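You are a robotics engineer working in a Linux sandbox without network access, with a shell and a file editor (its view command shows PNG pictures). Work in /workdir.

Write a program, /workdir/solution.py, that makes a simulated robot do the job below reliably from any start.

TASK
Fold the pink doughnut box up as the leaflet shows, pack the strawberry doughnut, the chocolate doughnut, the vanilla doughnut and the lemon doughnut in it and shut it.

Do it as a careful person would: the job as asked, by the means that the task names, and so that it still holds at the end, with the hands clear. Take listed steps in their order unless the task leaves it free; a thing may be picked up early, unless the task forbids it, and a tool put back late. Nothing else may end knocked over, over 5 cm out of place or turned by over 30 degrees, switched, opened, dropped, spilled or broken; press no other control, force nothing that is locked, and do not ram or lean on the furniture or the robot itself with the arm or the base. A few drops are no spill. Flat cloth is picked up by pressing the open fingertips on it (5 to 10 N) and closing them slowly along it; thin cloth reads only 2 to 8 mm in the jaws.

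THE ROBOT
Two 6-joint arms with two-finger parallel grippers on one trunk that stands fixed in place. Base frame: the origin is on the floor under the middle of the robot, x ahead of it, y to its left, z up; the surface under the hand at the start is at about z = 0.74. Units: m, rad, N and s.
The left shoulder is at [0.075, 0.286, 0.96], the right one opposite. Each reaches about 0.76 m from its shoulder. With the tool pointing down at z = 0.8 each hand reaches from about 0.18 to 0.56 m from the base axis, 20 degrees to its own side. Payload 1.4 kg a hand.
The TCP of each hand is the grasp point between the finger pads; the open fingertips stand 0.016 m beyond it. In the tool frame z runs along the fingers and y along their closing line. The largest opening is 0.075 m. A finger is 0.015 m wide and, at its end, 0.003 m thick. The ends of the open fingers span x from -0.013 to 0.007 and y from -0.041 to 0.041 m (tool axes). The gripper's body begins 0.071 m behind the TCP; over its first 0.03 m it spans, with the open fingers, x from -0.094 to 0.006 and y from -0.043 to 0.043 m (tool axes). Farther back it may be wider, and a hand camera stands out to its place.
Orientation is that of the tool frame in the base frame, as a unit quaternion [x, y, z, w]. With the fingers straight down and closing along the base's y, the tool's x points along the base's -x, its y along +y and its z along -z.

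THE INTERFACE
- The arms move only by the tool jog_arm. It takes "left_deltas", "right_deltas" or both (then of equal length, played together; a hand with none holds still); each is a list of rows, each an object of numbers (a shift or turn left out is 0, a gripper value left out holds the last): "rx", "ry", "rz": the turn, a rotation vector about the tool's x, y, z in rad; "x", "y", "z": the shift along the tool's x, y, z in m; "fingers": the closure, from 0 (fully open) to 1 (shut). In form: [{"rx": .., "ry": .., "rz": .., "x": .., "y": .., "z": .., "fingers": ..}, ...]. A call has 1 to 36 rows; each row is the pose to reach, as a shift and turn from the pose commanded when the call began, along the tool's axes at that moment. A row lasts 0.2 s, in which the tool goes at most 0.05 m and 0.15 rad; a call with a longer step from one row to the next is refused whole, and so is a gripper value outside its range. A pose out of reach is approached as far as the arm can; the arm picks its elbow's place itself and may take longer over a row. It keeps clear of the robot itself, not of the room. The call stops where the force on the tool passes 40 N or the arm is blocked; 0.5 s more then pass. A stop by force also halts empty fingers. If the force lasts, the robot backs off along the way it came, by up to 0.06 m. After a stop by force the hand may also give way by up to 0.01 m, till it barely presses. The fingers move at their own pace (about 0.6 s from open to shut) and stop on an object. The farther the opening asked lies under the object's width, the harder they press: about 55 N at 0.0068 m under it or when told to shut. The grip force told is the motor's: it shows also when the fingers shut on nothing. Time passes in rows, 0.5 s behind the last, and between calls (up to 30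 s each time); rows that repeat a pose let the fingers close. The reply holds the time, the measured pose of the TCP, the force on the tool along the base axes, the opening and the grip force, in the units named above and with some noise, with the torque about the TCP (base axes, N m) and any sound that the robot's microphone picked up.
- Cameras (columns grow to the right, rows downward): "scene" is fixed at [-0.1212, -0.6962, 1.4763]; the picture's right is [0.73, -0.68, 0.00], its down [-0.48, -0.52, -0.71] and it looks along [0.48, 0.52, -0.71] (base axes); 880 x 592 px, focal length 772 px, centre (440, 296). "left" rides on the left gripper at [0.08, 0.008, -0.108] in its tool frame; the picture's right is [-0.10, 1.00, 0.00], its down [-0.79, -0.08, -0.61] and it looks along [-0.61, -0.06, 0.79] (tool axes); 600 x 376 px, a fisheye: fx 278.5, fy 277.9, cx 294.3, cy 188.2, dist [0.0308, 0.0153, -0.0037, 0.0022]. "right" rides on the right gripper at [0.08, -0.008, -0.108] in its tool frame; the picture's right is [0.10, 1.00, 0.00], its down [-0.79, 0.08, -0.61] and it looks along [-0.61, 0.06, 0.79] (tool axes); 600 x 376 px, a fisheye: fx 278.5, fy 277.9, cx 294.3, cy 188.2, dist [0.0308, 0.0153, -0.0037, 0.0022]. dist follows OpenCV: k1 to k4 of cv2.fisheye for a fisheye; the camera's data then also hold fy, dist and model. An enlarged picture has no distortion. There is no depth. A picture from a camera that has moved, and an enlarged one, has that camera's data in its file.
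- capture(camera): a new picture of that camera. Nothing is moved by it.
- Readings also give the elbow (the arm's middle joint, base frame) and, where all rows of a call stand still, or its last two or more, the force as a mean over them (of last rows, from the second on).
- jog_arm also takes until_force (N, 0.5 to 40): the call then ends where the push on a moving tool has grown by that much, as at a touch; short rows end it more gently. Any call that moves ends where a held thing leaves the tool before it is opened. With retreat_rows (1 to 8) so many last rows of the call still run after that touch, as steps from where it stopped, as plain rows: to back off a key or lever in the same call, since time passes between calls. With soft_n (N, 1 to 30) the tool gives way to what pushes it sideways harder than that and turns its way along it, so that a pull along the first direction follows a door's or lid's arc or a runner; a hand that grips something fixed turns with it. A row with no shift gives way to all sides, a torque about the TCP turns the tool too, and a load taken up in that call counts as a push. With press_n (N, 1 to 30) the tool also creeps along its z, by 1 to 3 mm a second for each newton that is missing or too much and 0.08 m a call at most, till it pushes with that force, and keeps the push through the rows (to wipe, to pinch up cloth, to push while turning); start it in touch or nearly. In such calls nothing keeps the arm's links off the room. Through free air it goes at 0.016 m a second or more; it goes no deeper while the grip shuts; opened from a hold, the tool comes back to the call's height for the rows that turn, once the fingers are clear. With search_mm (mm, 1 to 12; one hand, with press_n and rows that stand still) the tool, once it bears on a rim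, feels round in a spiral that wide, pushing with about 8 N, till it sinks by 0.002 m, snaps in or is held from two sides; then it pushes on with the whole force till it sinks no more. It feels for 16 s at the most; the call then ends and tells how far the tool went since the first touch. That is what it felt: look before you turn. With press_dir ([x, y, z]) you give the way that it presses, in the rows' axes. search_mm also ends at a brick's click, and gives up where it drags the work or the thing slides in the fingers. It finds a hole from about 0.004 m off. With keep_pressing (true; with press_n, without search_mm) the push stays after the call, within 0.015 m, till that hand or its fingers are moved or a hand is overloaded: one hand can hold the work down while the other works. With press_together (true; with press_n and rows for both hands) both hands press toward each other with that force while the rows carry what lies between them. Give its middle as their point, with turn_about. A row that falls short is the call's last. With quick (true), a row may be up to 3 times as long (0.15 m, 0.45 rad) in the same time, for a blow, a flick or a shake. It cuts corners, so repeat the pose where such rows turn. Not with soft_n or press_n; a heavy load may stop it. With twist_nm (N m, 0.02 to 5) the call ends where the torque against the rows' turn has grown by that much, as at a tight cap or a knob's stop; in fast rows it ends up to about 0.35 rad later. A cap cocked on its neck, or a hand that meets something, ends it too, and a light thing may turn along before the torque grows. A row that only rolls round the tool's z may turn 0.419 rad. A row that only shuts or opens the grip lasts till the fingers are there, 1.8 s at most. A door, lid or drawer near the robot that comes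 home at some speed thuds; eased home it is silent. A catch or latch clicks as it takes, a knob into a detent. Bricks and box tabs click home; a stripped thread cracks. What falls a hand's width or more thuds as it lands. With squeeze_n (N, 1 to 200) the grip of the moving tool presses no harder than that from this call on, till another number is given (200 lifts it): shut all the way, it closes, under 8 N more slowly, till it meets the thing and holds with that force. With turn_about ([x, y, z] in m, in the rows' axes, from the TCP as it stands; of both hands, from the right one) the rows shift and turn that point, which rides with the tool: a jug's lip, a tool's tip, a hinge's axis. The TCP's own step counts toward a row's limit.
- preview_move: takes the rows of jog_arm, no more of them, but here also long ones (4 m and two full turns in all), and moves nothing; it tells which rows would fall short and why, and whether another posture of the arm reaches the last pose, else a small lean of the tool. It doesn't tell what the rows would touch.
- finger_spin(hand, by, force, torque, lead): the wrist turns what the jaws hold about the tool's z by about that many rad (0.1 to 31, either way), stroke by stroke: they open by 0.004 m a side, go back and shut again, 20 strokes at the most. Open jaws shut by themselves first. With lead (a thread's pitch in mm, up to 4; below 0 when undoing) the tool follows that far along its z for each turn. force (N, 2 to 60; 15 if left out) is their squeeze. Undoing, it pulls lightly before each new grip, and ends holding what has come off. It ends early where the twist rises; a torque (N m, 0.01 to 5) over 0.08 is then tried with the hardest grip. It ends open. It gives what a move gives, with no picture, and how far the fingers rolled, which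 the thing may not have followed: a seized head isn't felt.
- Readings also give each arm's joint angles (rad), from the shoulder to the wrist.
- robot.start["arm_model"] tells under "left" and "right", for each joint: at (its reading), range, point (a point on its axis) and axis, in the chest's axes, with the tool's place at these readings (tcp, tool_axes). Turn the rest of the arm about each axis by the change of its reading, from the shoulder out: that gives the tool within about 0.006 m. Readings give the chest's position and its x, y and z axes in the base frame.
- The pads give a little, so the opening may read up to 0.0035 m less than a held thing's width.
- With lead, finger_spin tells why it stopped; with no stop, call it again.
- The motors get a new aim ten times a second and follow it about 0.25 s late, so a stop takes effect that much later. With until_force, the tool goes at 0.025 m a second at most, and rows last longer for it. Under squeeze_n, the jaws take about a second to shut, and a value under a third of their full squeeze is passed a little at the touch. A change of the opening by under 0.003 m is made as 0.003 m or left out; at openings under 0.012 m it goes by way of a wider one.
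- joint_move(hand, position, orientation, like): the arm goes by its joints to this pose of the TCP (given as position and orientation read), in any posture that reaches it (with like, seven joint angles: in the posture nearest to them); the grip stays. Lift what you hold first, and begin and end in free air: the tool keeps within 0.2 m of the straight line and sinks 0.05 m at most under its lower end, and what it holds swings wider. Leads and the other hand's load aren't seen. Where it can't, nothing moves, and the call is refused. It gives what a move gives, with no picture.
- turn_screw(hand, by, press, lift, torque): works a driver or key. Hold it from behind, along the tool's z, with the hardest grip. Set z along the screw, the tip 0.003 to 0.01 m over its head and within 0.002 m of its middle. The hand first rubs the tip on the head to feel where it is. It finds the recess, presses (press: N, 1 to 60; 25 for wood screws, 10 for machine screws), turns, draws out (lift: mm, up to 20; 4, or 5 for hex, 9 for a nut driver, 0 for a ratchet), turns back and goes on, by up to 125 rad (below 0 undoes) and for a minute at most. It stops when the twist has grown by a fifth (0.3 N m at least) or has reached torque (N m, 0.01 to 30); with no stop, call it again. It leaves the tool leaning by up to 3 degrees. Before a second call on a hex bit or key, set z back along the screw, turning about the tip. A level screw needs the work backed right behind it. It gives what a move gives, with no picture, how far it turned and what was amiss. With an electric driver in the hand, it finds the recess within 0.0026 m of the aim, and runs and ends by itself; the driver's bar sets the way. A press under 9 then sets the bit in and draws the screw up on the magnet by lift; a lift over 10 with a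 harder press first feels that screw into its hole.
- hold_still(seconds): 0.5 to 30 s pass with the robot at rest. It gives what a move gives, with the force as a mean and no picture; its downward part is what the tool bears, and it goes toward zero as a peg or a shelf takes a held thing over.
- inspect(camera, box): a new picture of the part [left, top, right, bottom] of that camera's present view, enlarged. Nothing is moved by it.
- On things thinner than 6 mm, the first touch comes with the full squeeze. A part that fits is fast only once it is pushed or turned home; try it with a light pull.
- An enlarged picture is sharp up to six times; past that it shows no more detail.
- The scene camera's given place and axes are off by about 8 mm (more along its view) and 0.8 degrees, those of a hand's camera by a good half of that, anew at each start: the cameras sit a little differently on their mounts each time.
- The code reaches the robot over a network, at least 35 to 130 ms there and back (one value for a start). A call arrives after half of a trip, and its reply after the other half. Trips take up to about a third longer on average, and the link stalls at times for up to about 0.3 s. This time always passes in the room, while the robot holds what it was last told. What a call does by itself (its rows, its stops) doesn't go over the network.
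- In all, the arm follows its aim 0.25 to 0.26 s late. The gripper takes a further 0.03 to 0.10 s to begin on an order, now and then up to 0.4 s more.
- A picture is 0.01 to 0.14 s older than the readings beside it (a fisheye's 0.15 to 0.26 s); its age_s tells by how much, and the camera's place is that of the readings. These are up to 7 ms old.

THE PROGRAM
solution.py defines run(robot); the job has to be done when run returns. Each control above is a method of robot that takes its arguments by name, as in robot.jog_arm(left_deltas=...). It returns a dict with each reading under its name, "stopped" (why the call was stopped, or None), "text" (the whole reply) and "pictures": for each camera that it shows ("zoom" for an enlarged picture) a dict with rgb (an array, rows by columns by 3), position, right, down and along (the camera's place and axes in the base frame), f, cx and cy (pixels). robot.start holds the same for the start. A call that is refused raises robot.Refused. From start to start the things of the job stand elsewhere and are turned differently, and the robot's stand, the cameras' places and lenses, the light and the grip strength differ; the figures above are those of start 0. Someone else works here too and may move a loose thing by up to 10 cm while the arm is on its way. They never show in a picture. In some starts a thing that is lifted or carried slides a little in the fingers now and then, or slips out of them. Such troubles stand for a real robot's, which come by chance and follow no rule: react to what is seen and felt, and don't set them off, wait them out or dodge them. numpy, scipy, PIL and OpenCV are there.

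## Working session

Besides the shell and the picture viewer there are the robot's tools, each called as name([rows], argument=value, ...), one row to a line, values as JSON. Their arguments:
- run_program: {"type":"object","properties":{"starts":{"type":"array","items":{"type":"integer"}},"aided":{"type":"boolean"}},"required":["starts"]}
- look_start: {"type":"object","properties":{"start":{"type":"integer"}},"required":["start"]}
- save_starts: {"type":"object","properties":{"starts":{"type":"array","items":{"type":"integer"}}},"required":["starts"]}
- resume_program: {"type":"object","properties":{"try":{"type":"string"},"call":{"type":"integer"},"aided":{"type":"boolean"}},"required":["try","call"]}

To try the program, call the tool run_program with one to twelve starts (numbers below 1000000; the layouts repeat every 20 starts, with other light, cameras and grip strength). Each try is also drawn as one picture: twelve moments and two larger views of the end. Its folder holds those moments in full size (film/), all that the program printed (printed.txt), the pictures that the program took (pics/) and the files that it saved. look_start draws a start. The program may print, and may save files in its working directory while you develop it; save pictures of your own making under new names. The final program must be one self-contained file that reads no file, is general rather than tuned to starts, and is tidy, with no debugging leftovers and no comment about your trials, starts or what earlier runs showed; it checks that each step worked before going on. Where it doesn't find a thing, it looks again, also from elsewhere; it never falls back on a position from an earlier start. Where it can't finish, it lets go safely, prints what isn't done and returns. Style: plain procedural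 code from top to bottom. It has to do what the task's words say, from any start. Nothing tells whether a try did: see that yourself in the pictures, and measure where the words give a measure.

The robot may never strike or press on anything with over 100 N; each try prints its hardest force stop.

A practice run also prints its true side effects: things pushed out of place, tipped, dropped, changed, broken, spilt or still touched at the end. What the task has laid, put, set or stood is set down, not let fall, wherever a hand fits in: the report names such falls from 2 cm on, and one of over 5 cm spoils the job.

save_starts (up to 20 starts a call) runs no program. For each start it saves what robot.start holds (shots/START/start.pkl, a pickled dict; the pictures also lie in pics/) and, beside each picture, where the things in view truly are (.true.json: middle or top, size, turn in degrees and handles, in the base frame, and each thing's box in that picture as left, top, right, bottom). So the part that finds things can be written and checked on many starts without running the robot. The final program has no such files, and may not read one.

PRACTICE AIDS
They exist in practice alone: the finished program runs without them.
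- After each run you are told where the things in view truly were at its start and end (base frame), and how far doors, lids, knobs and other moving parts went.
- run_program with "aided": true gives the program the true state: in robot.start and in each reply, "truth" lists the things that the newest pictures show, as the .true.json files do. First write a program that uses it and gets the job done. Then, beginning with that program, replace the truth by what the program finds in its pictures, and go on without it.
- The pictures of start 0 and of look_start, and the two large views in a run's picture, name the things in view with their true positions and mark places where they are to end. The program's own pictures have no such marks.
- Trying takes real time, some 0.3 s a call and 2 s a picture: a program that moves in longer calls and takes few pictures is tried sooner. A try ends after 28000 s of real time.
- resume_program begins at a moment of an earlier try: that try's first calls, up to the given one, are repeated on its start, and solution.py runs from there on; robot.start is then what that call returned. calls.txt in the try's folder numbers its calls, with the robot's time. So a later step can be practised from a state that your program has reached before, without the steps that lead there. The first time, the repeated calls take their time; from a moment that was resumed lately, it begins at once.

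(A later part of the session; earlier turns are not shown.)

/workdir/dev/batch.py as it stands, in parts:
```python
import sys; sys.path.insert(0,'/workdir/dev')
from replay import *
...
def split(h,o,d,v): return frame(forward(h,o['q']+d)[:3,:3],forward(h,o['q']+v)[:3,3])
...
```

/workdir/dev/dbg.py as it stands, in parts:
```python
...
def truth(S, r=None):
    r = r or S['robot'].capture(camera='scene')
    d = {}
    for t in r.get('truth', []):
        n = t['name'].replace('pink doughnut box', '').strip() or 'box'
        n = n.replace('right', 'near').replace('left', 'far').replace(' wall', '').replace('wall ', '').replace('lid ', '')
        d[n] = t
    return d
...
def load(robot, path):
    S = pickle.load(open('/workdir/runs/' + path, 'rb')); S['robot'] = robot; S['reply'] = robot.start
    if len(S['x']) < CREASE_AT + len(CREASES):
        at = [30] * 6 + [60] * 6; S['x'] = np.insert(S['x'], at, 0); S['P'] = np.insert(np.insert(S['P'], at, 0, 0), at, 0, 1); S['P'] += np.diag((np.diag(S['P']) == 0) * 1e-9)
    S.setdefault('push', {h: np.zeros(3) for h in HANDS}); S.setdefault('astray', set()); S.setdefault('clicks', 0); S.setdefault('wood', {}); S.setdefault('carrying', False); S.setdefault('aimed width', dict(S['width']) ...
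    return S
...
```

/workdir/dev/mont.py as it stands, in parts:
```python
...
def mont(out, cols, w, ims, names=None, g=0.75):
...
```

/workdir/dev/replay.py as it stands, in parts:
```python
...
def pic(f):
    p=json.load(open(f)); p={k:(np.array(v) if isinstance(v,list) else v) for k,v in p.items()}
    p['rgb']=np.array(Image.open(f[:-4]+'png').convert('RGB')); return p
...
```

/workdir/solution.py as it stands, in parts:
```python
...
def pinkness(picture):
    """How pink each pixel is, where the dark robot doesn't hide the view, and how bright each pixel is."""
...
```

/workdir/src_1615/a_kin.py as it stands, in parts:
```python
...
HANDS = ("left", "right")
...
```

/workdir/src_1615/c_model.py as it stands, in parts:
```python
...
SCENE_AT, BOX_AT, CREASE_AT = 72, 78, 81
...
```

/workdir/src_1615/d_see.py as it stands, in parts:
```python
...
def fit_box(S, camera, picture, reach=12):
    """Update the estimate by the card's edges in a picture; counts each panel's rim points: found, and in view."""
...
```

```bash
cd /workdir && ls dev; cat src/d_see.py
```

```text
batch.py
cal1.py
cal2.pkl
cal2.py
cal3.py
cal4.py
cal5.py
cal6.py
dbg.py
exp.py
exp1.py
exp10.py
exp11.py
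exp12.py
exp13.py
exp14.py
exp15.py
exp16.py
exp17.py
exp18.py
exp19.py
exp2.py
exp20.py
exp21.py
exp22.py
exp23.py
exp24.py
exp25.py
exp26.py
exp27.py
exp28.py
exp29.py
exp3.py
exp30.py
exp31.py
exp32.py
exp33.py
exp34.py
exp35.py
exp36.py
exp37.py
exp4.py
exp5.py
exp6.py
exp7.py
exp8.py
exp9.py
exp_cal.py
final.sh
fit0.py
full.py
geo.py
geom0.py
kin0.py
mont.py
moved.py
off.py
old_shut.txt
pinch.py
plate.py
poses.pkl
poses.py
rect.py
replay.py
res.py
res.sh
show.py
showlog.py
starts.pkl
stiff.py
sweep.py
t3.py
t_fit.py
t_kin.py
tips.py
trk.py


# ---------------------------------------------------------------- seeing the box

def project(picture, points):
    """Pixels of points that are given in the camera's frame."""
    x, y, z = points[..., 0], points[..., 1], points[..., 2]
    if picture.get("model") == "fisheye":
        r = np.hypot(x, y) + 1e-12
        t = np.arctan2(r, z)
        scale = t * np.polyval(np.r_[picture["dist"][::-1], 1.0], np.minimum(t, 1.5) ** 2) / r
    else:
        scale = 1 / np.maximum(z, 1e-3)
    return np.stack([picture["cx"] - 0.5 + picture["f"] * scale * x,
                     picture["cy"] - 0.5 + picture.get("fy", picture["f"]) * scale * y], axis=-1)


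def rays(picture, pixels):
    """The directions of these pixels in the camera's frame."""
    focal = picture["f"], picture.get("fy", picture["f"])
    flat = (pixels + 0.5 - (picture["cx"], picture["cy"])) / focal
    r = np.linalg.norm(flat, axis=-1, keepdims=True) + 1e-12
    t = np.arctan(r)
    if picture.get("model") == "fisheye":
        for _ in range(5):
            t = r / np.polyval(np.r_[picture["dist"][::-1], 1.0], t ** 2)
    return np.concatenate([np.sin(t) * flat / r, np.cos(t)], axis=-1)


def sample(image, pixels):
    """The image's values at these pixels, and zero outside."""
    pixels = np.clip(pixels, -100, 3000).astype(np.float32)
    flat = pixels.reshape(len(pixels), -1, 2)
    return cv2.remap(image, flat[..., 0], flat[..., 1], cv2.INTER_LINEAR).reshape(pixels.shape[:-1])


def sides_of(outline):
    """The outward normals of a convex outline's sides, and how far out they lie."""
    edges = np.roll(outline, -1, axis=0) - outline
    normals = np.c_[edges[:, 1], -edges[:, 0]] / np.linalg.norm(edges, axis=1)[:, None]
    return normals, np.sum(outline * normals, axis=1)


def inside_outline(outline, points):
    normals, offsets = sides_of(outline)
    return np.all(points[..., :2] @ normals.T < offsets, axis=-1)


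def is_cut(point, normal):
    """Whether the blank ends at this point of a piece's outline."""
    return not any(inside_outline(outline, point + 0.0002 * normal) for _, outline in PIECES)


def make_rim():
    """Points along the borders of both faces of each piece: panel, flat place, direction."""
    rim = []
    for name, outline in PIECES + [("floor", slot[::-1]) for slot in SLOTS]:
        for a, b in zip(outline, np.roll(outline, -1, axis=0)):
            count = int(np.linalg.norm(b - a) / 0.004)
            rim += [np.r_[list(PANELS).index(name), a + (b - a) * (k + 0.5) / count, z, unit(b - a), 0]
                    for k in range(count) for z in (0, CARD)]
    rim = np.array(rim)
    return rim[:, 0].astype(int), rim[:, 1:4], rim[:, 4:7]


def make_slab(outline):
    """The planes that bound a piece of card: normals, offsets, and which of them are cut edges."""
    normals, offsets = sides_of(outline)
    middles = (outline + np.roll(outline, -1, axis=0)) / 2
    return (np.r_[np.c_[normals, 0 * offsets], [UP, -UP]], np.r_[offsets, CARD, 0],
            np.array([is_cut(p, normal) for p, normal in zip(middles, normals)] + [False] * 2))


RIM_PANEL, RIM_POINT, RIM_WAY = make_rim()
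SLABS = [(name, *make_slab(outline)) for name, outline in PIECES]
CARRIES = np.eye(len(PANELS), dtype=bool)
for _child, _panel in enumerate(PANELS.values()):
    if _panel["parent"]:
        CARRIES[:, _child] |= CARRIES[:, list(PANELS).index(_panel["parent"])]


def cast_rays(frames, eye, points):
    """From the eye through the points: the share of the way to the first card met, and whether it shows pink."""
    share, pink = np.full(len(points), np.inf), np.zeros(len(points), bool)
    for name, normals, offsets, cut in SLABS:
        start, way = apply(inverse(frames[name]), eye), (points - eye) @ frames[name][:3, :3]
        slope = way @ normals.T + 1e-12
        t = (offsets - normals @ start) / slope
        enter = np.where(slope < 0, t, 0.0)
        near = enter.max(axis=1)
        meets = (near > 0) & (near < np.minimum(share, np.where(slope > 0, t, np.inf).min(axis=1)))
        shows = ~cut[enter.argmax(axis=1)]
        if name == "floor":
            for slot in SLOTS:
                shows &= ~inside_outline(slot, start + near[:, None] * way)
        share[meets], pink[meets] = near[meets], shows[meets]
    return share, pink


def visible_rim(angles, eye, focal):
    """The rim points at which, seen from the eye, pink ends: their indices, and the way across to the other side."""
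    frames = panel_frames(angles)
    F = np.array(list(frames.values()))[RIM_PANEL]
    point = np.einsum("nij,nj->ni", F[:, :3, :3], RIM_POINT) + F[:, :3, 3]
    distance = np.linalg.norm(eye - point, axis=1)
    across = np.cross(np.einsum("nij,nj->ni", F[:, :3, :3], RIM_WAY), (eye - point) / distance[:, None])
    size = np.linalg.norm(across, axis=1)
    chosen = np.flatnonzero((cast_rays(frames, eye, point)[0] > 1 - 0.0005 / distance) & (size > 0.25))
    point, across = point[chosen], across[chosen] / size[chosen, None]
    strip = np.maximum(0.002, 2.4 * distance[chosen, None] / focal)
    a, b, c, d = (cast_rays(frames, eye, point + offset * across)[1] for offset in (-strip, -0.0005, 0.0005, strip))
    edge = (a == b) & (b != c) & (c == d)
    return chosen[edge], (across * np.where(a, 1, -1)[:, None])[edge]


def pinkness(picture):
    """How pink each pixel is, where the dark robot doesn't hide the view, and how bright each pixel is."""
    rgb = picture["rgb"].astype(np.float32)
    pink = cv2.GaussianBlur((rgb[..., 0] + rgb[..., 2]) / 2 - rgb[..., 1], (0, 0), 0.6)
    bright = cv2.GaussianBlur(rgb.max(axis=2), (0, 0), 1.0)
    card = np.median(bright[pink >= np.percentile(pink, 97)])
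    dark = cv2.morphologyEx(np.uint8(bright < 0.42 * card), cv2.MORPH_OPEN, np.ones((7, 7)))
    seen = cv2.erode(1 - dark, np.ones((9, 9)), borderValue=0)
    return pink / np.percentile(pink, 97), seen.astype(np.float32), bright / card


def camera_model(S, camera, picture):
    """A function that gives the camera's true frame for an estimate."""
    if camera == "scene":
        return lambda x: camera_frame(picture) @ twist(x[SCENE_AT:SCENE_AT + 6])
    q = S["q"][camera]
    load, lead = load_and_lead(S, camera)

    def true_frame(x):
        errors = x[ARM_AT[camera]]
        tool = seat_frame(camera, errors) @ forward(camera, q + joint_errors(errors, load, lead))
        return tool @ S["mount"][camera] @ twist(errors[6:12])
    return true_frame


def fit_box(S, camera, picture, reach=12):
    """Update the estimate by the card's edges in a picture; counts each panel's rim points: found, and in view."""
    pink, seen, _ = pinkness(picture)
    true_frame = camera_model(S, camera, picture)
    size = len(S["x"])
    shake = np.r_[[0.0005] * 3, [0.002] * 3] * (0.1 if camera == "scene" else 1.0)
    prior = np.linalg.inv(np.block([[S["P"], np.zeros((size, 6))], [np.zeros((6, size)), np.diag(shake ** 2)]]))
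    guess = np.r_[S["x"], np.zeros(6)]
    x = guess.copy()
    own = slice(SCENE_AT, SCENE_AT + 6) if camera == "scene" else ARM_AT[camera]
    placing = np.r_[own, BOX_AT:BOX_AT + 3, size:size + 6]

    def view(x):
        return inverse(true_frame(x) @ twist(x[size:])) @ on_table(*x[BOX_AT:BOX_AT + 3])

    for radius in [r for r in (40, 28, 18, 12, 8, 5, 3, 3) if r <= reach]:
        V = view(x)
        angles = dict(zip(CREASES, x[CREASE_AT:size]))
        rim, across = visible_rim(angles, inverse(V)[:3, 3], picture["f"])
        panel, frames = RIM_PANEL[rim], V @ np.array(list(panel_frames(angles).values()))
        R = frames[panel, :3, :3]
        points = np.einsum("nij,nj->ni", R, RIM_POINT[rim]) + frames[panel, :3, 3]
        pixels = project(picture, points)
        slope = np.stack([project(picture, points + 1e-5 * e) - pixels for e in np.eye(3)], axis=-1) / 1e-5
        along = np.einsum("nij,njk,nk->ni", slope, R, RIM_WAY[rim])
        out = np.c_[along[:, 1], -along[:, 0]] / np.linalg.norm(along, axis=1)[:, None]
        out *= np.sign(np.einsum("ni,nij,nj->n", out, slope, across @ V[:3, :3].T))[:, None]
        steps = np.arange(-radius - 2, radius + 2.1, 0.5)
        line = pixels[:, None] + steps[None, :, None] * out[:, None]
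        values, clear = sample(pink, line), sample(seen, line)
        fall = (values[:, :-4] - values[:, 4:]) * (clear[:, 2:-2] > 0.9)
        fall = (fall[:, :-2] + fall[:, 1:-1] + fall[:, 2:]) / 3
        steps = steps[3:-3]
        best = np.clip(np.argmax(fall * np.exp(-0.5 * (steps / radius) ** 2), axis=1), 1, len(steps) - 2)
        a, b, c = (fall[np.arange(len(best)), best + k] for k in (-1, 0, 1))
        miss = steps[best] + np.clip(0.25 * (a - c) / np.minimum(a - 2 * b + c, -1e-6), -0.5, 0.5)
        shown = (clear[:, clear.shape[1] // 2] > 0.9) & (np.hypot(points[:, 0], points[:, 1]) < 2.2 * points[:, 2])
        inside = values[np.arange(len(best)), np.maximum(best - 1, 0)]
        found = shown & (inside > 0.2) & (b > 0.09 + 0.12 * inside)
        pull = np.einsum("ni,nij->nj", out, slope)
        J = np.zeros((len(points), size + 6))
        shifts = np.array([untwist(view(x + 1e-6 * np.eye(size + 6)[k]) @ inverse(V)) / 1e-6 for k in placing])
        J[:, placing] = np.c_[pull, np.cross(points, pull)] @ shifts.T
        for k, name in enumerate(CREASES):
            F = frames[k + 1]
            moves = np.cross(F[:3, :3] @ PANELS[name]["axis"], points - apply(F, PANELS[name]["point"]))
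            J[:, CREASE_AT + k] = np.sum(pull * moves, axis=1) * CARRIES[k + 1, panel]
        step = np.zeros(size + 6)
        for scale in (radius, radius / 2, radius / 4, radius / 6, radius / 6):
            weight = found / (1 + ((miss - J @ step) / max(scale, 0.7)) ** 2) ** 2
            noise = max(0.7, scale) ** 2
            H = prior + J.T @ (J * weight[:, None]) / noise
            step = np.linalg.solve(H, J.T @ (weight * miss) / noise - prior @ (x - guess))
        x += step
    S["x"], S["P"] = x[:size], np.linalg.inv(H)[:size, :size]
    found &= np.abs(miss - J @ step) < 1.4
    S["dbg"] = (pixels, found, shown, panel)  #dev
    return np.array([np.bincount(panel[chosen], minlength=len(PANELS)) for chosen in (found, shown)])


def share_found(counts, name="floor", least=30):
    """The share of the rim points in view that were found, on a panel and all that it carries."""
    found, shown = counts @ CARRIES[list(PANELS).index(name)]
    return found / max(shown, least)


def agreement(S, camera, picture):
    """How much of what the estimate expects to be pink is so, less how much of it isn't."""
    pink, seen, bright = (image[::3, ::3].ravel() for image in pinkness(picture))
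    rows, columns = picture["rgb"].shape[:2]
    pixels = np.stack(np.meshgrid(np.arange(0, columns, 3), np.arange(0, rows, 3)), axis=-1).reshape(-1, 2)
    V = inverse(box_frame(S)) @ camera_model(S, camera, picture)(S["x"])
    expected = cast_rays(panel_frames(crease_angles(S)), V[:3, 3], apply(V, rays(picture, pixels)))[1]
    return np.sum(expected * seen * np.clip(pink / np.maximum(bright, 0.3) - 0.55, -0.25, 0.25))


def search_box(S, camera, picture, span, turns):
    """The place and turn, around the expected ones, at which the card's outline fits a picture best."""
    pink, seen, _ = pinkness(picture)
    pink = cv2.GaussianBlur(np.clip(pink, 0, 1), (0, 0), 1.5)
    back = inverse(camera_model(S, camera, picture)(S["x"]))
    rim, across = visible_rim(crease_angles(S), inverse(back @ box_frame(S))[:3, 3], picture["f"])
    F = np.array(list(panel_frames(crease_angles(S)).values()))[RIM_PANEL[rim]]
    points = np.einsum("nij,nj->ni", F[:, :3, :3], RIM_POINT[rim]) + F[:, :3, 3]
    pairs = np.array([points - 0.008 * across, points + 0.008 * across])[:, ::len(rim) // 120 + 1]
    steps = np.arange(-span, span + 0.001, 0.008)
    shifts = np.stack(np.meshgrid(steps, steps, [0.0]), axis=-1).reshape(-1, 3)
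    x, y, yaw = S["x"][BOX_AT:BOX_AT + 3]
    best = (-np.inf,)
    for angle in yaw + np.arange(-turns, turns + 0.01, 0.05):
        pixels = project(picture, apply(back, apply(on_table(x, y, angle), pairs) + shifts[:, None, None]))
        values, clear = sample(pink, pixels), sample(seen, pixels).min(axis=1)
        scores = np.sum(clear * (values[:, 0] - values[:, 1] - 0.25), axis=1)
        best = max(best, (scores.max(), *(shifts[scores.argmax(), :2] + (x, y)), angle))
    return best[1:]


def take(S, camera):
    return S["robot"].capture(camera=camera)["pictures"][camera]


def best_fit(S, camera, picture, guesses):
    """Fit the picture from each guess, an estimate with its covariance, and keep the fit that agrees best."""
    fits = []
    for x, P in guesses:
        S["x"], S["P"] = x.copy(), P.copy()
        counts = fit_box(S, camera, picture, 28)
        fits.append((agreement(S, camera, picture), counts, S["x"], S["P"]))
    counts, S["x"], S["P"] = max(fits, key=lambda fit: fit[0])[1:]
    return counts


def other_angles(S, x, P, name):
    """Guesses that differ in the angle of one crease."""
    for degrees in range(0, 150, 10 if name in ("back", "lid") else 20):
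        S["x"], S["P"] = x.copy(), P.copy()
        expect_crease(S, name, degrees, 12)
        yield S["x"], S["P"]


def look(S, camera, *panels, picture=None, reach=12):
    """Update the estimate by a picture, searching where it fits badly; tells if the box and these panels showed."""
    picture = picture or take(S, camera)
    x, P = S["x"].copy(), S["P"].copy()
    needed, best = 0.55, (False, x, P)
    for attempt in ("near", "wide", "search"):
        S["x"], S["P"] = x.copy(), P.copy()
        if attempt == "wide":
            box_may_have_moved(S, 0.008)
        if attempt == "search":
            for k, (value, doubt) in enumerate(zip(search_box(S, camera, picture, 0.12, 0.5), (0.01, 0.01, 0.05))):
                expect(S, BOX_AT + k, value, doubt)
        guess = S["x"].copy(), S["P"].copy()
        counts = fit_box(S, camera, picture, reach if attempt == "near" else 28)
        for name in panels:
            if share_found(counts, name, 8) < 0.7:
                counts = best_fit(S, camera, picture, [guess] + list(other_angles(S, *guess, name)))
                guess[0][CREASE_AT:] = S["x"][CREASE_AT:]
                attempt += ' ' + name  #dev
        if share_found(counts) > needed:
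            needed = share_found(counts) + 0.08
            best = (all(share_found(counts, name, 8) > 0.5 for name in panels), S["x"], S["P"])
            S["share"] = '%s %.2f' % (attempt, share_found(counts)) + ''.join(' %d/%d' % tuple(counts @ CARRIES[list(PANELS).index(n)]) for n in panels)  #dev
        if needed > 0.88:
            break
    seen, S["x"], S["P"] = best
    if needed == 0.55: S['share'] = 'NOT SEEN'  #dev
    return seen


def fit_fingertips(S, hand):
    """Update the camera's mount by where the open or shut fingertips show."""
    picture = S["robot"].inspect(camera=hand, box=[200, 90, 400, 230])["pictures"]["zoom"]
    bright = picture["rgb"].max(axis=2)
    dark = cv2.morphologyEx(np.uint8(bright < 0.47 * np.median(bright[:280])), cv2.MORPH_OPEN, np.ones((5, 5)))
    labels = cv2.connectedComponents(dark)[1]
    half = S["width"][hand] / 2 + 0.002
    rows, columns = np.nonzero(np.isin(labels, np.setdiff1d(labels[-1], [0])))
    for y in ((-half, half) if half > 0.005 else (0.0,)):
        def pixel(x):
            return project(picture, apply(inverse(S["mount"][hand] @ twist(x[ARM_AT[hand]][6:12])), (0.005, y, TIP)))
        guess = pixel(S["x"])
        near = (np.abs(columns - guess[0]) < 60) & (np.abs(rows - guess[1]) < 70)
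        if near.sum() < 200:
            return False
        top = rows[near].min()
        if not observe(S, pixel, np.array([columns[near & (rows < top + 6)].mean(), top]), (1.5, 1.5)):
            return False
    return True
```

```bash
cd /workdir && awk '$2+0>1005 && $2+0<1035' runs/076_start115/calls.txt | tr '\n' ';' | cut -c1-1500; ls runs/076_start115/pics | grep png | tail -42 | tr '\n' ' '; ls runs/076_start115
```

```text
675 1005.1 s jog_arm;676 1006.0 s jog_arm;677 1006.8 s jog_arm;678 1007.6 s jog_arm;679 1010.0 s jog_arm;680 1010.1 s capture;681 1011.1 s jog_arm;682 1012.0 s jog_arm;683 1012.9 s jog_arm;684 1013.7 s jog_arm;685 1014.5 s jog_arm;686 1014.6 s capture;687 1016.1 s jog_arm;688 1017.0 s jog_arm;689 1017.1 s capture;690 1018.5 s jog_arm;691 1019.7 s jog_arm;692 1020.5 s jog_arm;693 1021.3 s jog_arm;694 1022.2 s jog_arm;695 1023.1 s jog_arm;696 1024.0 s jog_arm;697 1024.8 s jog_arm;698 1025.6 s jog_arm;699 1025.7 s capture;700 1025.8 s capture;701 1025.9 s inspect;702 1028.5 s jog_arm;703 1028.6 s capture;704 1029.6 s jog_arm;705 1031.2 s jog_arm;706 1032.7 s jog_arm;707 1032.8 s capture;708 1033.5 s jog_arm;709 1034.3 s jog_arm;
727_left.png 730_left.png 740_scene.png 741_left.png 742_zoom.png 744_scene.png 748_scene.png 755_left.png 761_left.png 764_left.png 774_scene.png 775_left.png 776_zoom.png 778_scene.png 782_scene.png 785_scene.png 789_left.png 792_right.png 793_left.png 809_left.png 816_left.png 819_left.png 829_scene.png 830_left.png 831_zoom.png 833_scene.png 837_scene.png 840_scene.png 844_left.png 847_right.png 848_left.png 864_left.png 870_left.png 873_left.png 883_scene.png 884_left.png 885_zoom.png 887_scene.png 891_scene.png 894_scene.png 898_left.png 899_scene.png S.pkl
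S1.pkl
S2.pkl
S3.pkl
S4.pkl
S5.pkl
S6.pkl
S7.pkl
S8.pkl
S9.pkl
calls.txt
film
film.png
log.pkl
pics
printed.txt
solution.py
```

```bash
cd /workdir && ls runs/076_start115/pics | grep png | tail -52 | head -12 | tr '\n' ' '; cat dev/mont.py; cat dev/replay.py | head -40; P=runs/076_start115/pics; python3 dev/mont.py m.png 2 640 $P/7[12][0-9]_left.png $P/730_left.png $P/741_left.png $P/742_zoom.png
```

```text
682_left.png 687_scene.png 690_left.png 693_scene.png 696_scene.png 698_left.png 700_scene.png 704_right.png 705_left.png 721_left.png 727_left.png 730_left.png #!/usr/bin/env python3
"""mont.py out.png cols width files... : labelled montage (gamma via env G)"""
import sys, os, cv2, numpy as np
def mont(out, cols, w, ims, names=None, g=0.75):
    tiles=[]
    for i,im in enumerate(ims):
        h=int(im.shape[0]*w/im.shape[1]); im=cv2.resize(im,(w,h),interpolation=cv2.INTER_AREA if w<im.shape[1] else cv2.INTER_CUBIC)
        im=(255*(im/255.)**g).astype(np.uint8)
        if names: cv2.putText(im,names[i],(4,14),0,0.45,(0,255,255),1,cv2.LINE_AA)
        tiles.append(im)
    rows=[]
    for r in range(0,len(tiles),cols):
        t=tiles[r:r+cols]; H=max(x.shape[0] for x in t)
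        t=[np.pad(x,((0,H-x.shape[0]),(0,0),(0,0))) for x in t]+[np.zeros((H,w,3),np.uint8)]*(cols-len(t))
        rows.append(np.hstack(t))
    cv2.imwrite(out,np.vstack(rows))
if __name__=='__main__':
    fs=sys.argv[4:]
    mont(sys.argv[1],int(sys.argv[2]),int(sys.argv[3]),[cv2.imread(f) for f in fs],[os.path.basename(f)[:-4] for f in fs],float(os.environ.get('G',0.75)))
import pickle, json, glob, sys, os
sys.path.insert(0,'/workdir')
import solution as M
from solution import *
from PIL import Image
def pic(f):
    p=json.load(open(f)); p={k:(np.array(v) if isinstance(v,list) else v) for k,v in p.items()}
    p['rgb']=np.array(Image.open(f[:-4]+'png').convert('RGB')); return p
class R:
    def inspect(s,**k): return {'pictures':{'zoom':s.zoom}}
def replay(run, use_truth, tmax=1e9, verbose=True, prior=None):
    L=pickle.load(open('/workdir/runs/%s/log.pkl'%run,'rb'))
    r=R(); r.start=dict(pickle.load(open('/workdir/shots/%s/start.pkl'%run.split('start')[1],'rb')))
    r.start['pictures']={c:pic('/workdir/runs/%s/pics/000_%s.json'%(run,c)) for c in ('scene','left','right')}
    S=M.new_state(r)
    if prior: prior(S)
    def tb(e):
        b=truth(S,e['reply']).get('box')
        return b and np.r_[b['centre'][:2], np.radians((b['yaw']+360)%360-180)]
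    b=tb(L[0])
    for i,s in enumerate((0.0005,0.0005,0.005) if use_truth else (0.03,0.03,0.1)): expect(S,BOX_AT+i,b[i],s)
    for c in ('right','scene','left'):
        P=S['P'].copy()
        for _ in range(3):
            if share_found(fit_box(S,c,r.start['pictures'][c],40))>0.9: break
            S['P']=P.copy()
    times=[float(l.split()[1]) for l in open('/workdir/runs/%s/calls.txt'%run) if l.split()[3] in ('capture','inspect')]
    files=[f for f in sorted(glob.glob('/workdir/runs/%s/pics/*.json'%run)) if '000_' not in f and 'true' not in f]
    last=b; rec=[]; hand=None
    for f,t in zip(files,times):
        cam=f.split('_')[-1][:-5]
        if cam=='scene': continue
        p=pic(f)
        if cam=='zoom' and p['position'][2]>1.3: continue
        found=max(j for j,e in enumerate(L) if e['reply']['time']<=t), hand if cam=='zoom' else cam
        k,hand=found; e=L[k]
        if e['reply']['time']>tmax: break
        for key in ('aim','q','way','push'): S[key]=e[key]
        S['width']={h:e['reply'][h+'_grip_width'] for h in HANDS}
        if cam=='zoom':
```

View /workdir/m.png

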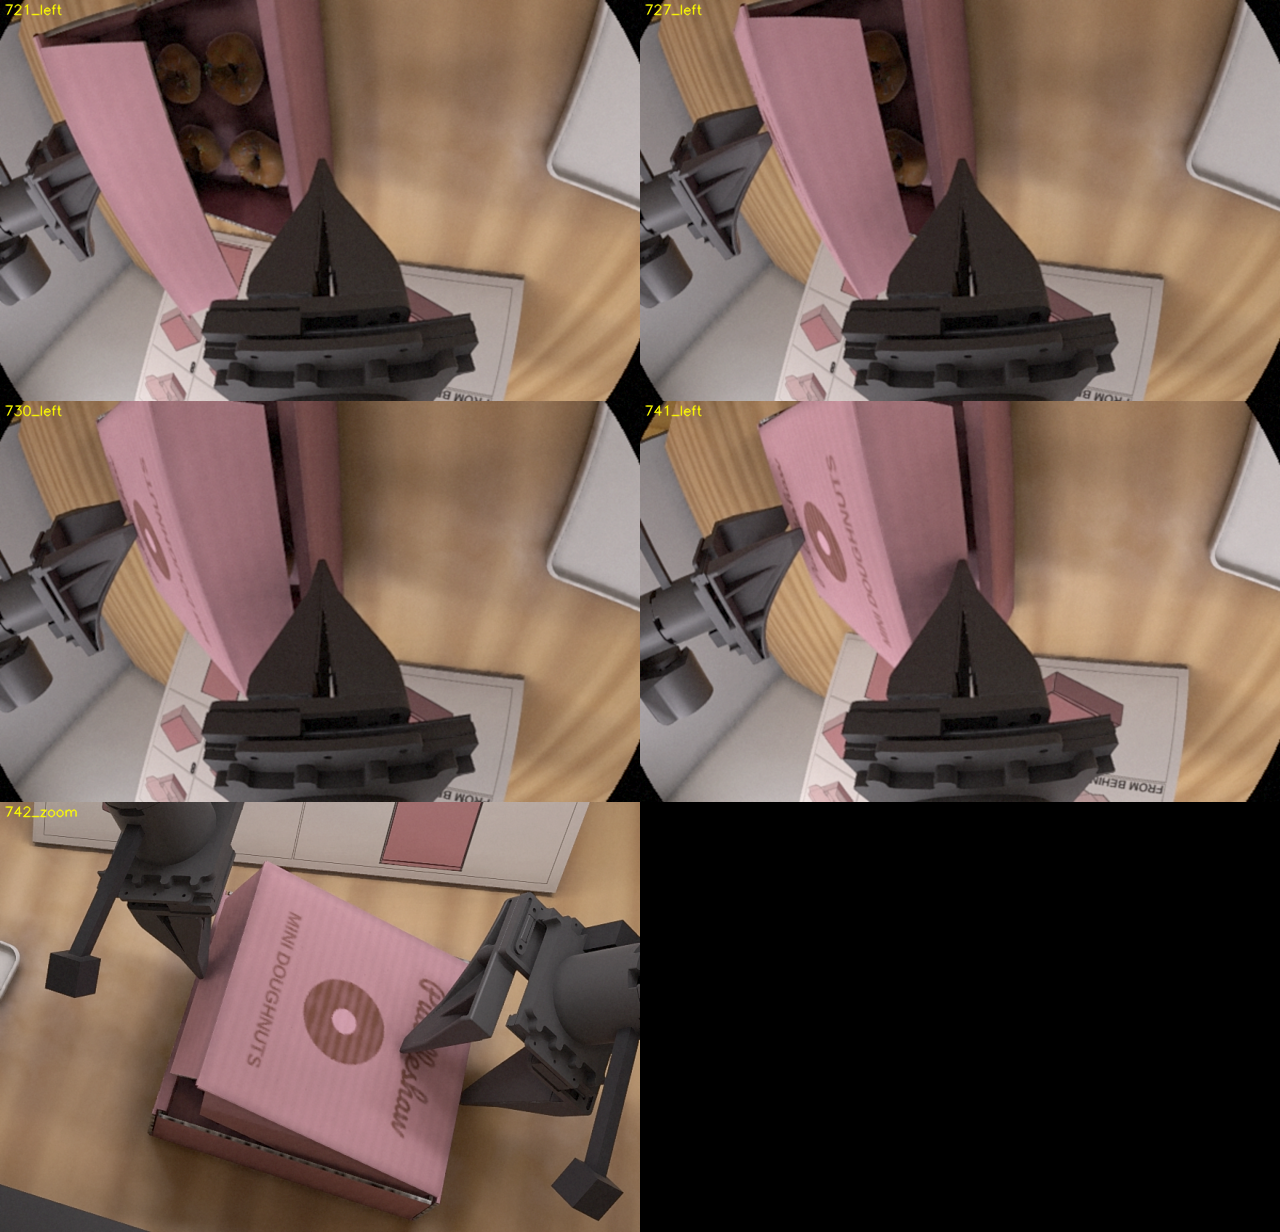

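```bash
cd /workdir && cat > dev/lidfit.py <<'E'
import sys; sys.path.insert(0,'/workdir/dev')
from replay import *
from mont import mont
def items(run, t0, t1):
    L=pickle.load(open('/workdir/runs/%s/log.pkl'%run,'rb'))
    times=[float(l.split()[1]) for l in open('/workdir/runs/%s/calls.txt'%run) if l.split()[3] in ('capture','inspect')]
    files=[f for f in sorted(glob.glob('/workdir/runs/%s/pics/*.json'%run)) if '/000_' not in f and 'true' not in f]
    times=times[-len(files):]
    for f,t in zip(files,times):
        if t0<=t<=t1:
            k=max(j for j,e in enumerate(L) if e['reply']['time']<=t)
            yield f,t,L[k],L[min(k+1,len(L)-1)]
def put(S,e):
    for key in ('aim','q','way','push'): S[key]=e[key]
    S['width']={h:e['reply'][h+'_grip_width'] for h in HANDS}
def draw(S,cam,p):
    im=cv2.resize(p['rgb'][...,::-1].copy(),None,fx=2,fy=2,interpolation=cv2.INTER_CUBIC)
    px,found,shown,panel=S['dbg']
    for q,f,s in zip(px,found,shown):
        if s: cv2.circle(im,tuple(int(v) for v in np.round(2*q+0.5)),2,(0,255,0) if f else (0,0,255),-1)
    return im
if __name__=='__main__':
    run=sys.argv[1]; S=pickle.load(open('/workdir/runs/%s/S8.pkl'%run,'rb')); ims=[]
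    for f,t,e,n in items(run,float(sys.argv[2]),float(sys.argv[3])):
        cam=f.split('_')[-1][:-5]
        if cam not in HANDS: continue
        p=pic(f); put(S,e); S['x']=n['x'].copy(); x=S['x'].copy(); P=S['P'].copy(); S['P']=P*1e-4
        fit_box(S,cam,p,3); ims.append(draw(S,cam,p)); S['P']=P
        tb=truth(S,e['reply']).get('box')
        print(os.path.basename(f),t,'before',e['x'][BOX_AT:BOX_AT+2]*1000,'after',x[BOX_AT:BOX_AT+2]*1000,tb and tb['centre'],'arm',1000*(x-e['x'])[:6],1000*(x-e['x'])[30:36])
    mont('m.png',2,900,ims[-4:])
E
python3 dev/lidfit.py 076_start115 985 1018
```

```text
704_right.json 987.8 before [356.9 -94.2] after [357.1 -93.3] [0.356, -0.097, 0.741] arm [ 0.5  0.1  1.7 -2.5 -0.8  0.7] [ 0.   0.1  0.6  0.4 -0.7  0. ]
705_left.json 988.0 before [356.9 -94.2] after [357.1 -93.3] [0.356, -0.097, 0.741] arm [ 0.5  0.1  1.7 -2.5 -0.8  0.7] [ 0.   0.1  0.6  0.4 -0.7  0. ]
721_left.json 1010.1 before [357.1 -88.3] after [356.  -87.1] [0.354, -0.09, 0.741] arm [-0.   0.1 -0.   0.1  0.   0. ] [-0.  0. -0. -0. -0. -0.]
727_left.json 1014.6 before [356.  -87.1] after [351.5 -78.2] [0.353, -0.088, 0.741] arm [ 0.2  0.   0.5 -1.2 -0.3  0.2] [-0.   0.   0.4  0.1 -0.4 -0. ]
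730_left.json 1017.1 before [351.5 -78.2] after [352.  -70.7] [0.348, -0.081, 0.741] arm [ 0.1  0.   0.4 -0.8 -0.2  0.1] [-0.   0.   0.3  0.1 -0.2 -0. ]
```

View /workdir/m.png

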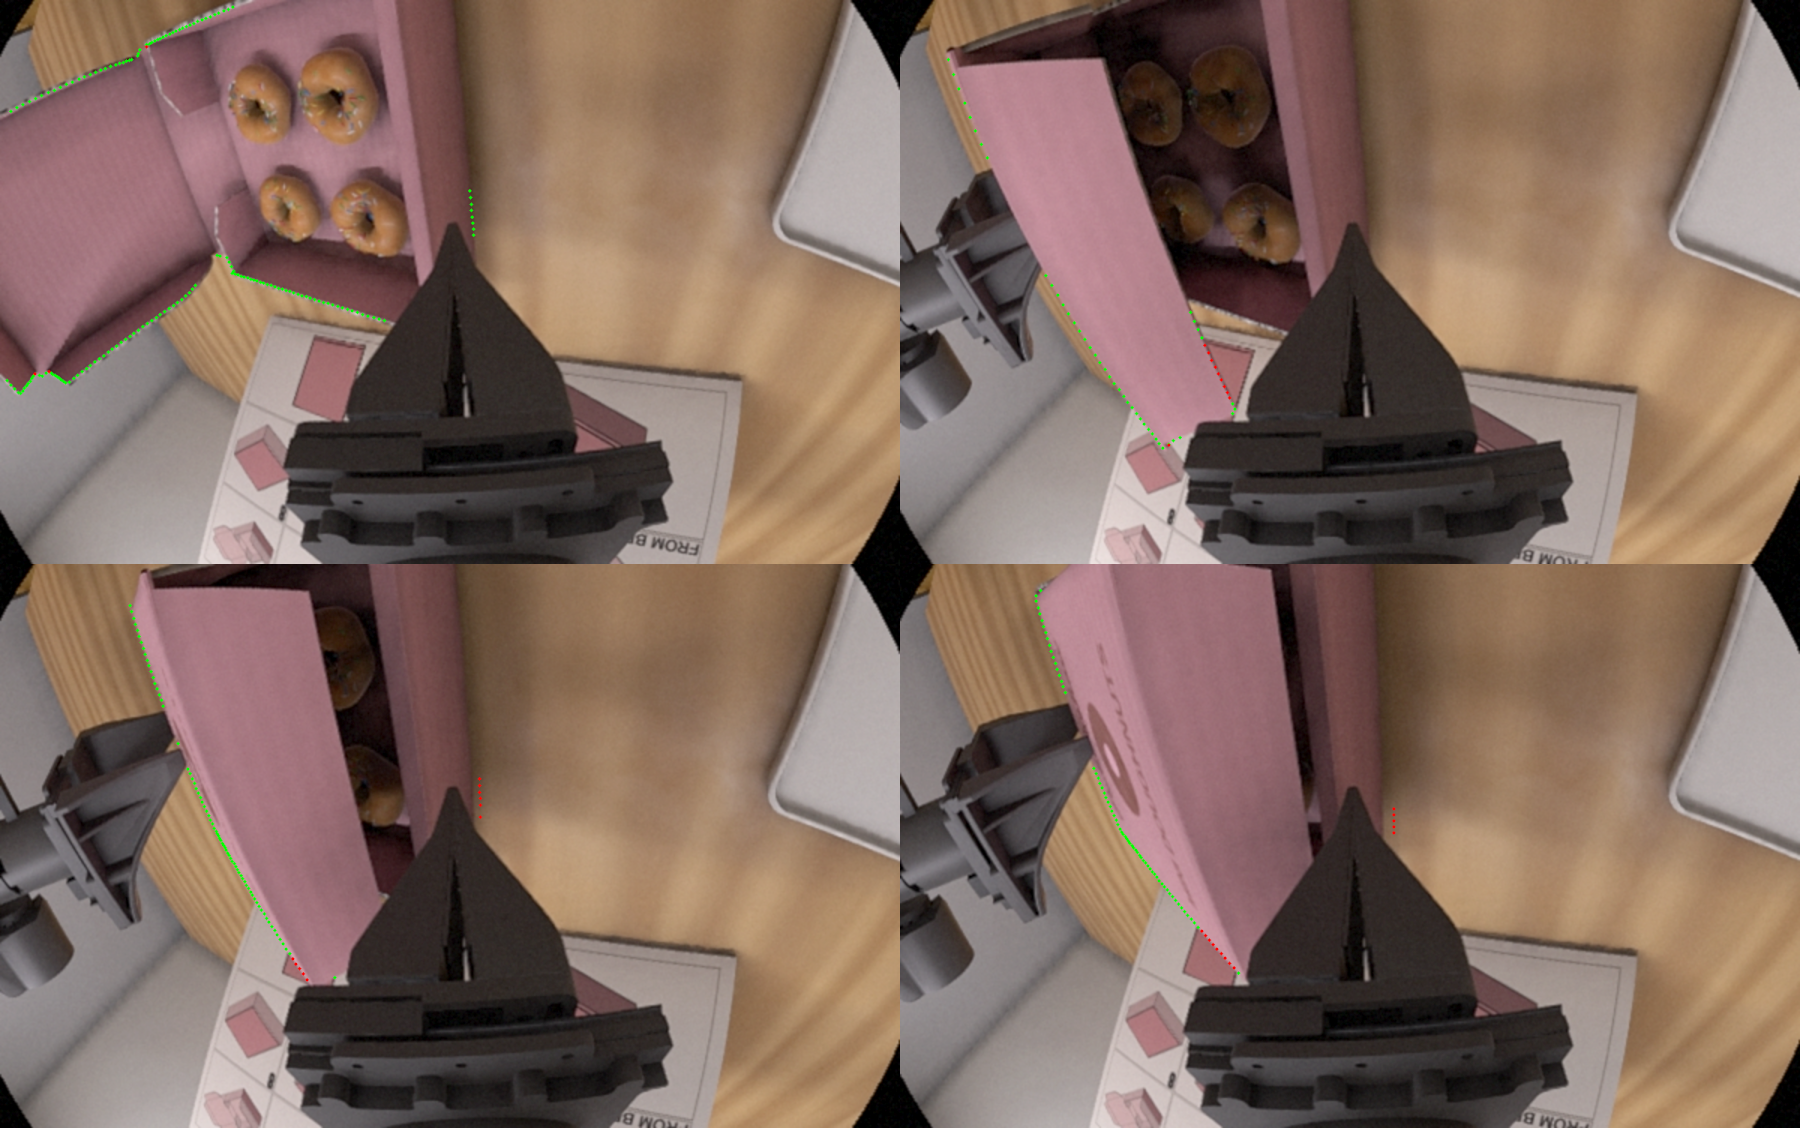

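```bash
cd /workdir && cat > a.py <<'E'
import glob, cv2, numpy as np, random, sys
sys.path.insert(0,'dev')
from mont import mont
from solution import pinkness
runs=['072_start19','072_start13','072_start17','074_start112','074_start114','074_start115','076_start9','076_start10']
for r in runs:
  for cam in ('left','right'):
    fs=sorted(glob.glob(f'runs/{r}/pics/*_{cam}.png')); v=[]
    for f in fs:
        rgb=cv2.GaussianBlur(cv2.imread(f)[...,::-1].astype(np.float32),(0,0),1.5)
        sat=1-rgb.min(2)/(rgb.max(2)+1)
        v.append(np.percentile(sat[295:335,230:380],(50,95)))
    print(r,cam,len(fs),np.round(np.mean(v,0),2),np.round(np.max(v,0),2))
ims=[]
random.seed(1)
for r in runs[:7]:
    fs=sorted(glob.glob(f'runs/{r}/pics/*_left.png'))
    for f in (fs[-4],random.choice(sorted(glob.glob(f'runs/{r}/pics/*_right.png')))):
        rgb=cv2.imread(f)[...,::-1]
        p,seen,bright=pinkness({'rgb':rgb})
        b=cv2.GaussianBlur(rgb.astype(np.float32),(0,0),1.5); sat=1-b.min(2)/(b.max(2)+1)
        im=rgb[...,::-1].copy(); d=bright<0.42
        im[d&(sat<0.42)]=(120,0,0); im[d&(sat>=0.42)]=(0,160,0)
        ims.append(im)
mont('m.png',4,450,ims)
E
python3 a.py
```

```text
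072_start19 left 15 [0.1 0.4] [0.2 0.7]
072_start19 right 66 [0.2 0.4] [0.5 0.6]
072_start13 left 35 [0.3 0.5] [0.5 0.8]
072_start13 right 50 [0.4 0.5] [0.5 0.7]
072_start17 left 49 [0.3 0.5] [0.4 0.8]
072_start17 right 52 [0.3 0.5] [0.5 0.7]
074_start112 left 30 [0.2 0.4] [0.3 0.7]
074_start112 right 46 [0.2 0.4] [0.4 0.6]
074_start114 left 29 [0.2 0.4] [0.3 0.7]
074_start114 right 47 [0.2 0.4] [0.4 0.6]
074_start115 left 29 [0.2 0.4] [0.4 0.6]
074_start115 right 47 [0.3 0.4] [0.5 0.7]
076_start9 left 31 [0.2 0.4] [0.3 0.7]
076_start9 right 53 [0.3 0.4] [0.4 0.6]
076_start10 left 1 [0.3 0.6] [0.3 0.6]
076_start10 right 29 [0.5 0.6] [0.5 0.6]
```

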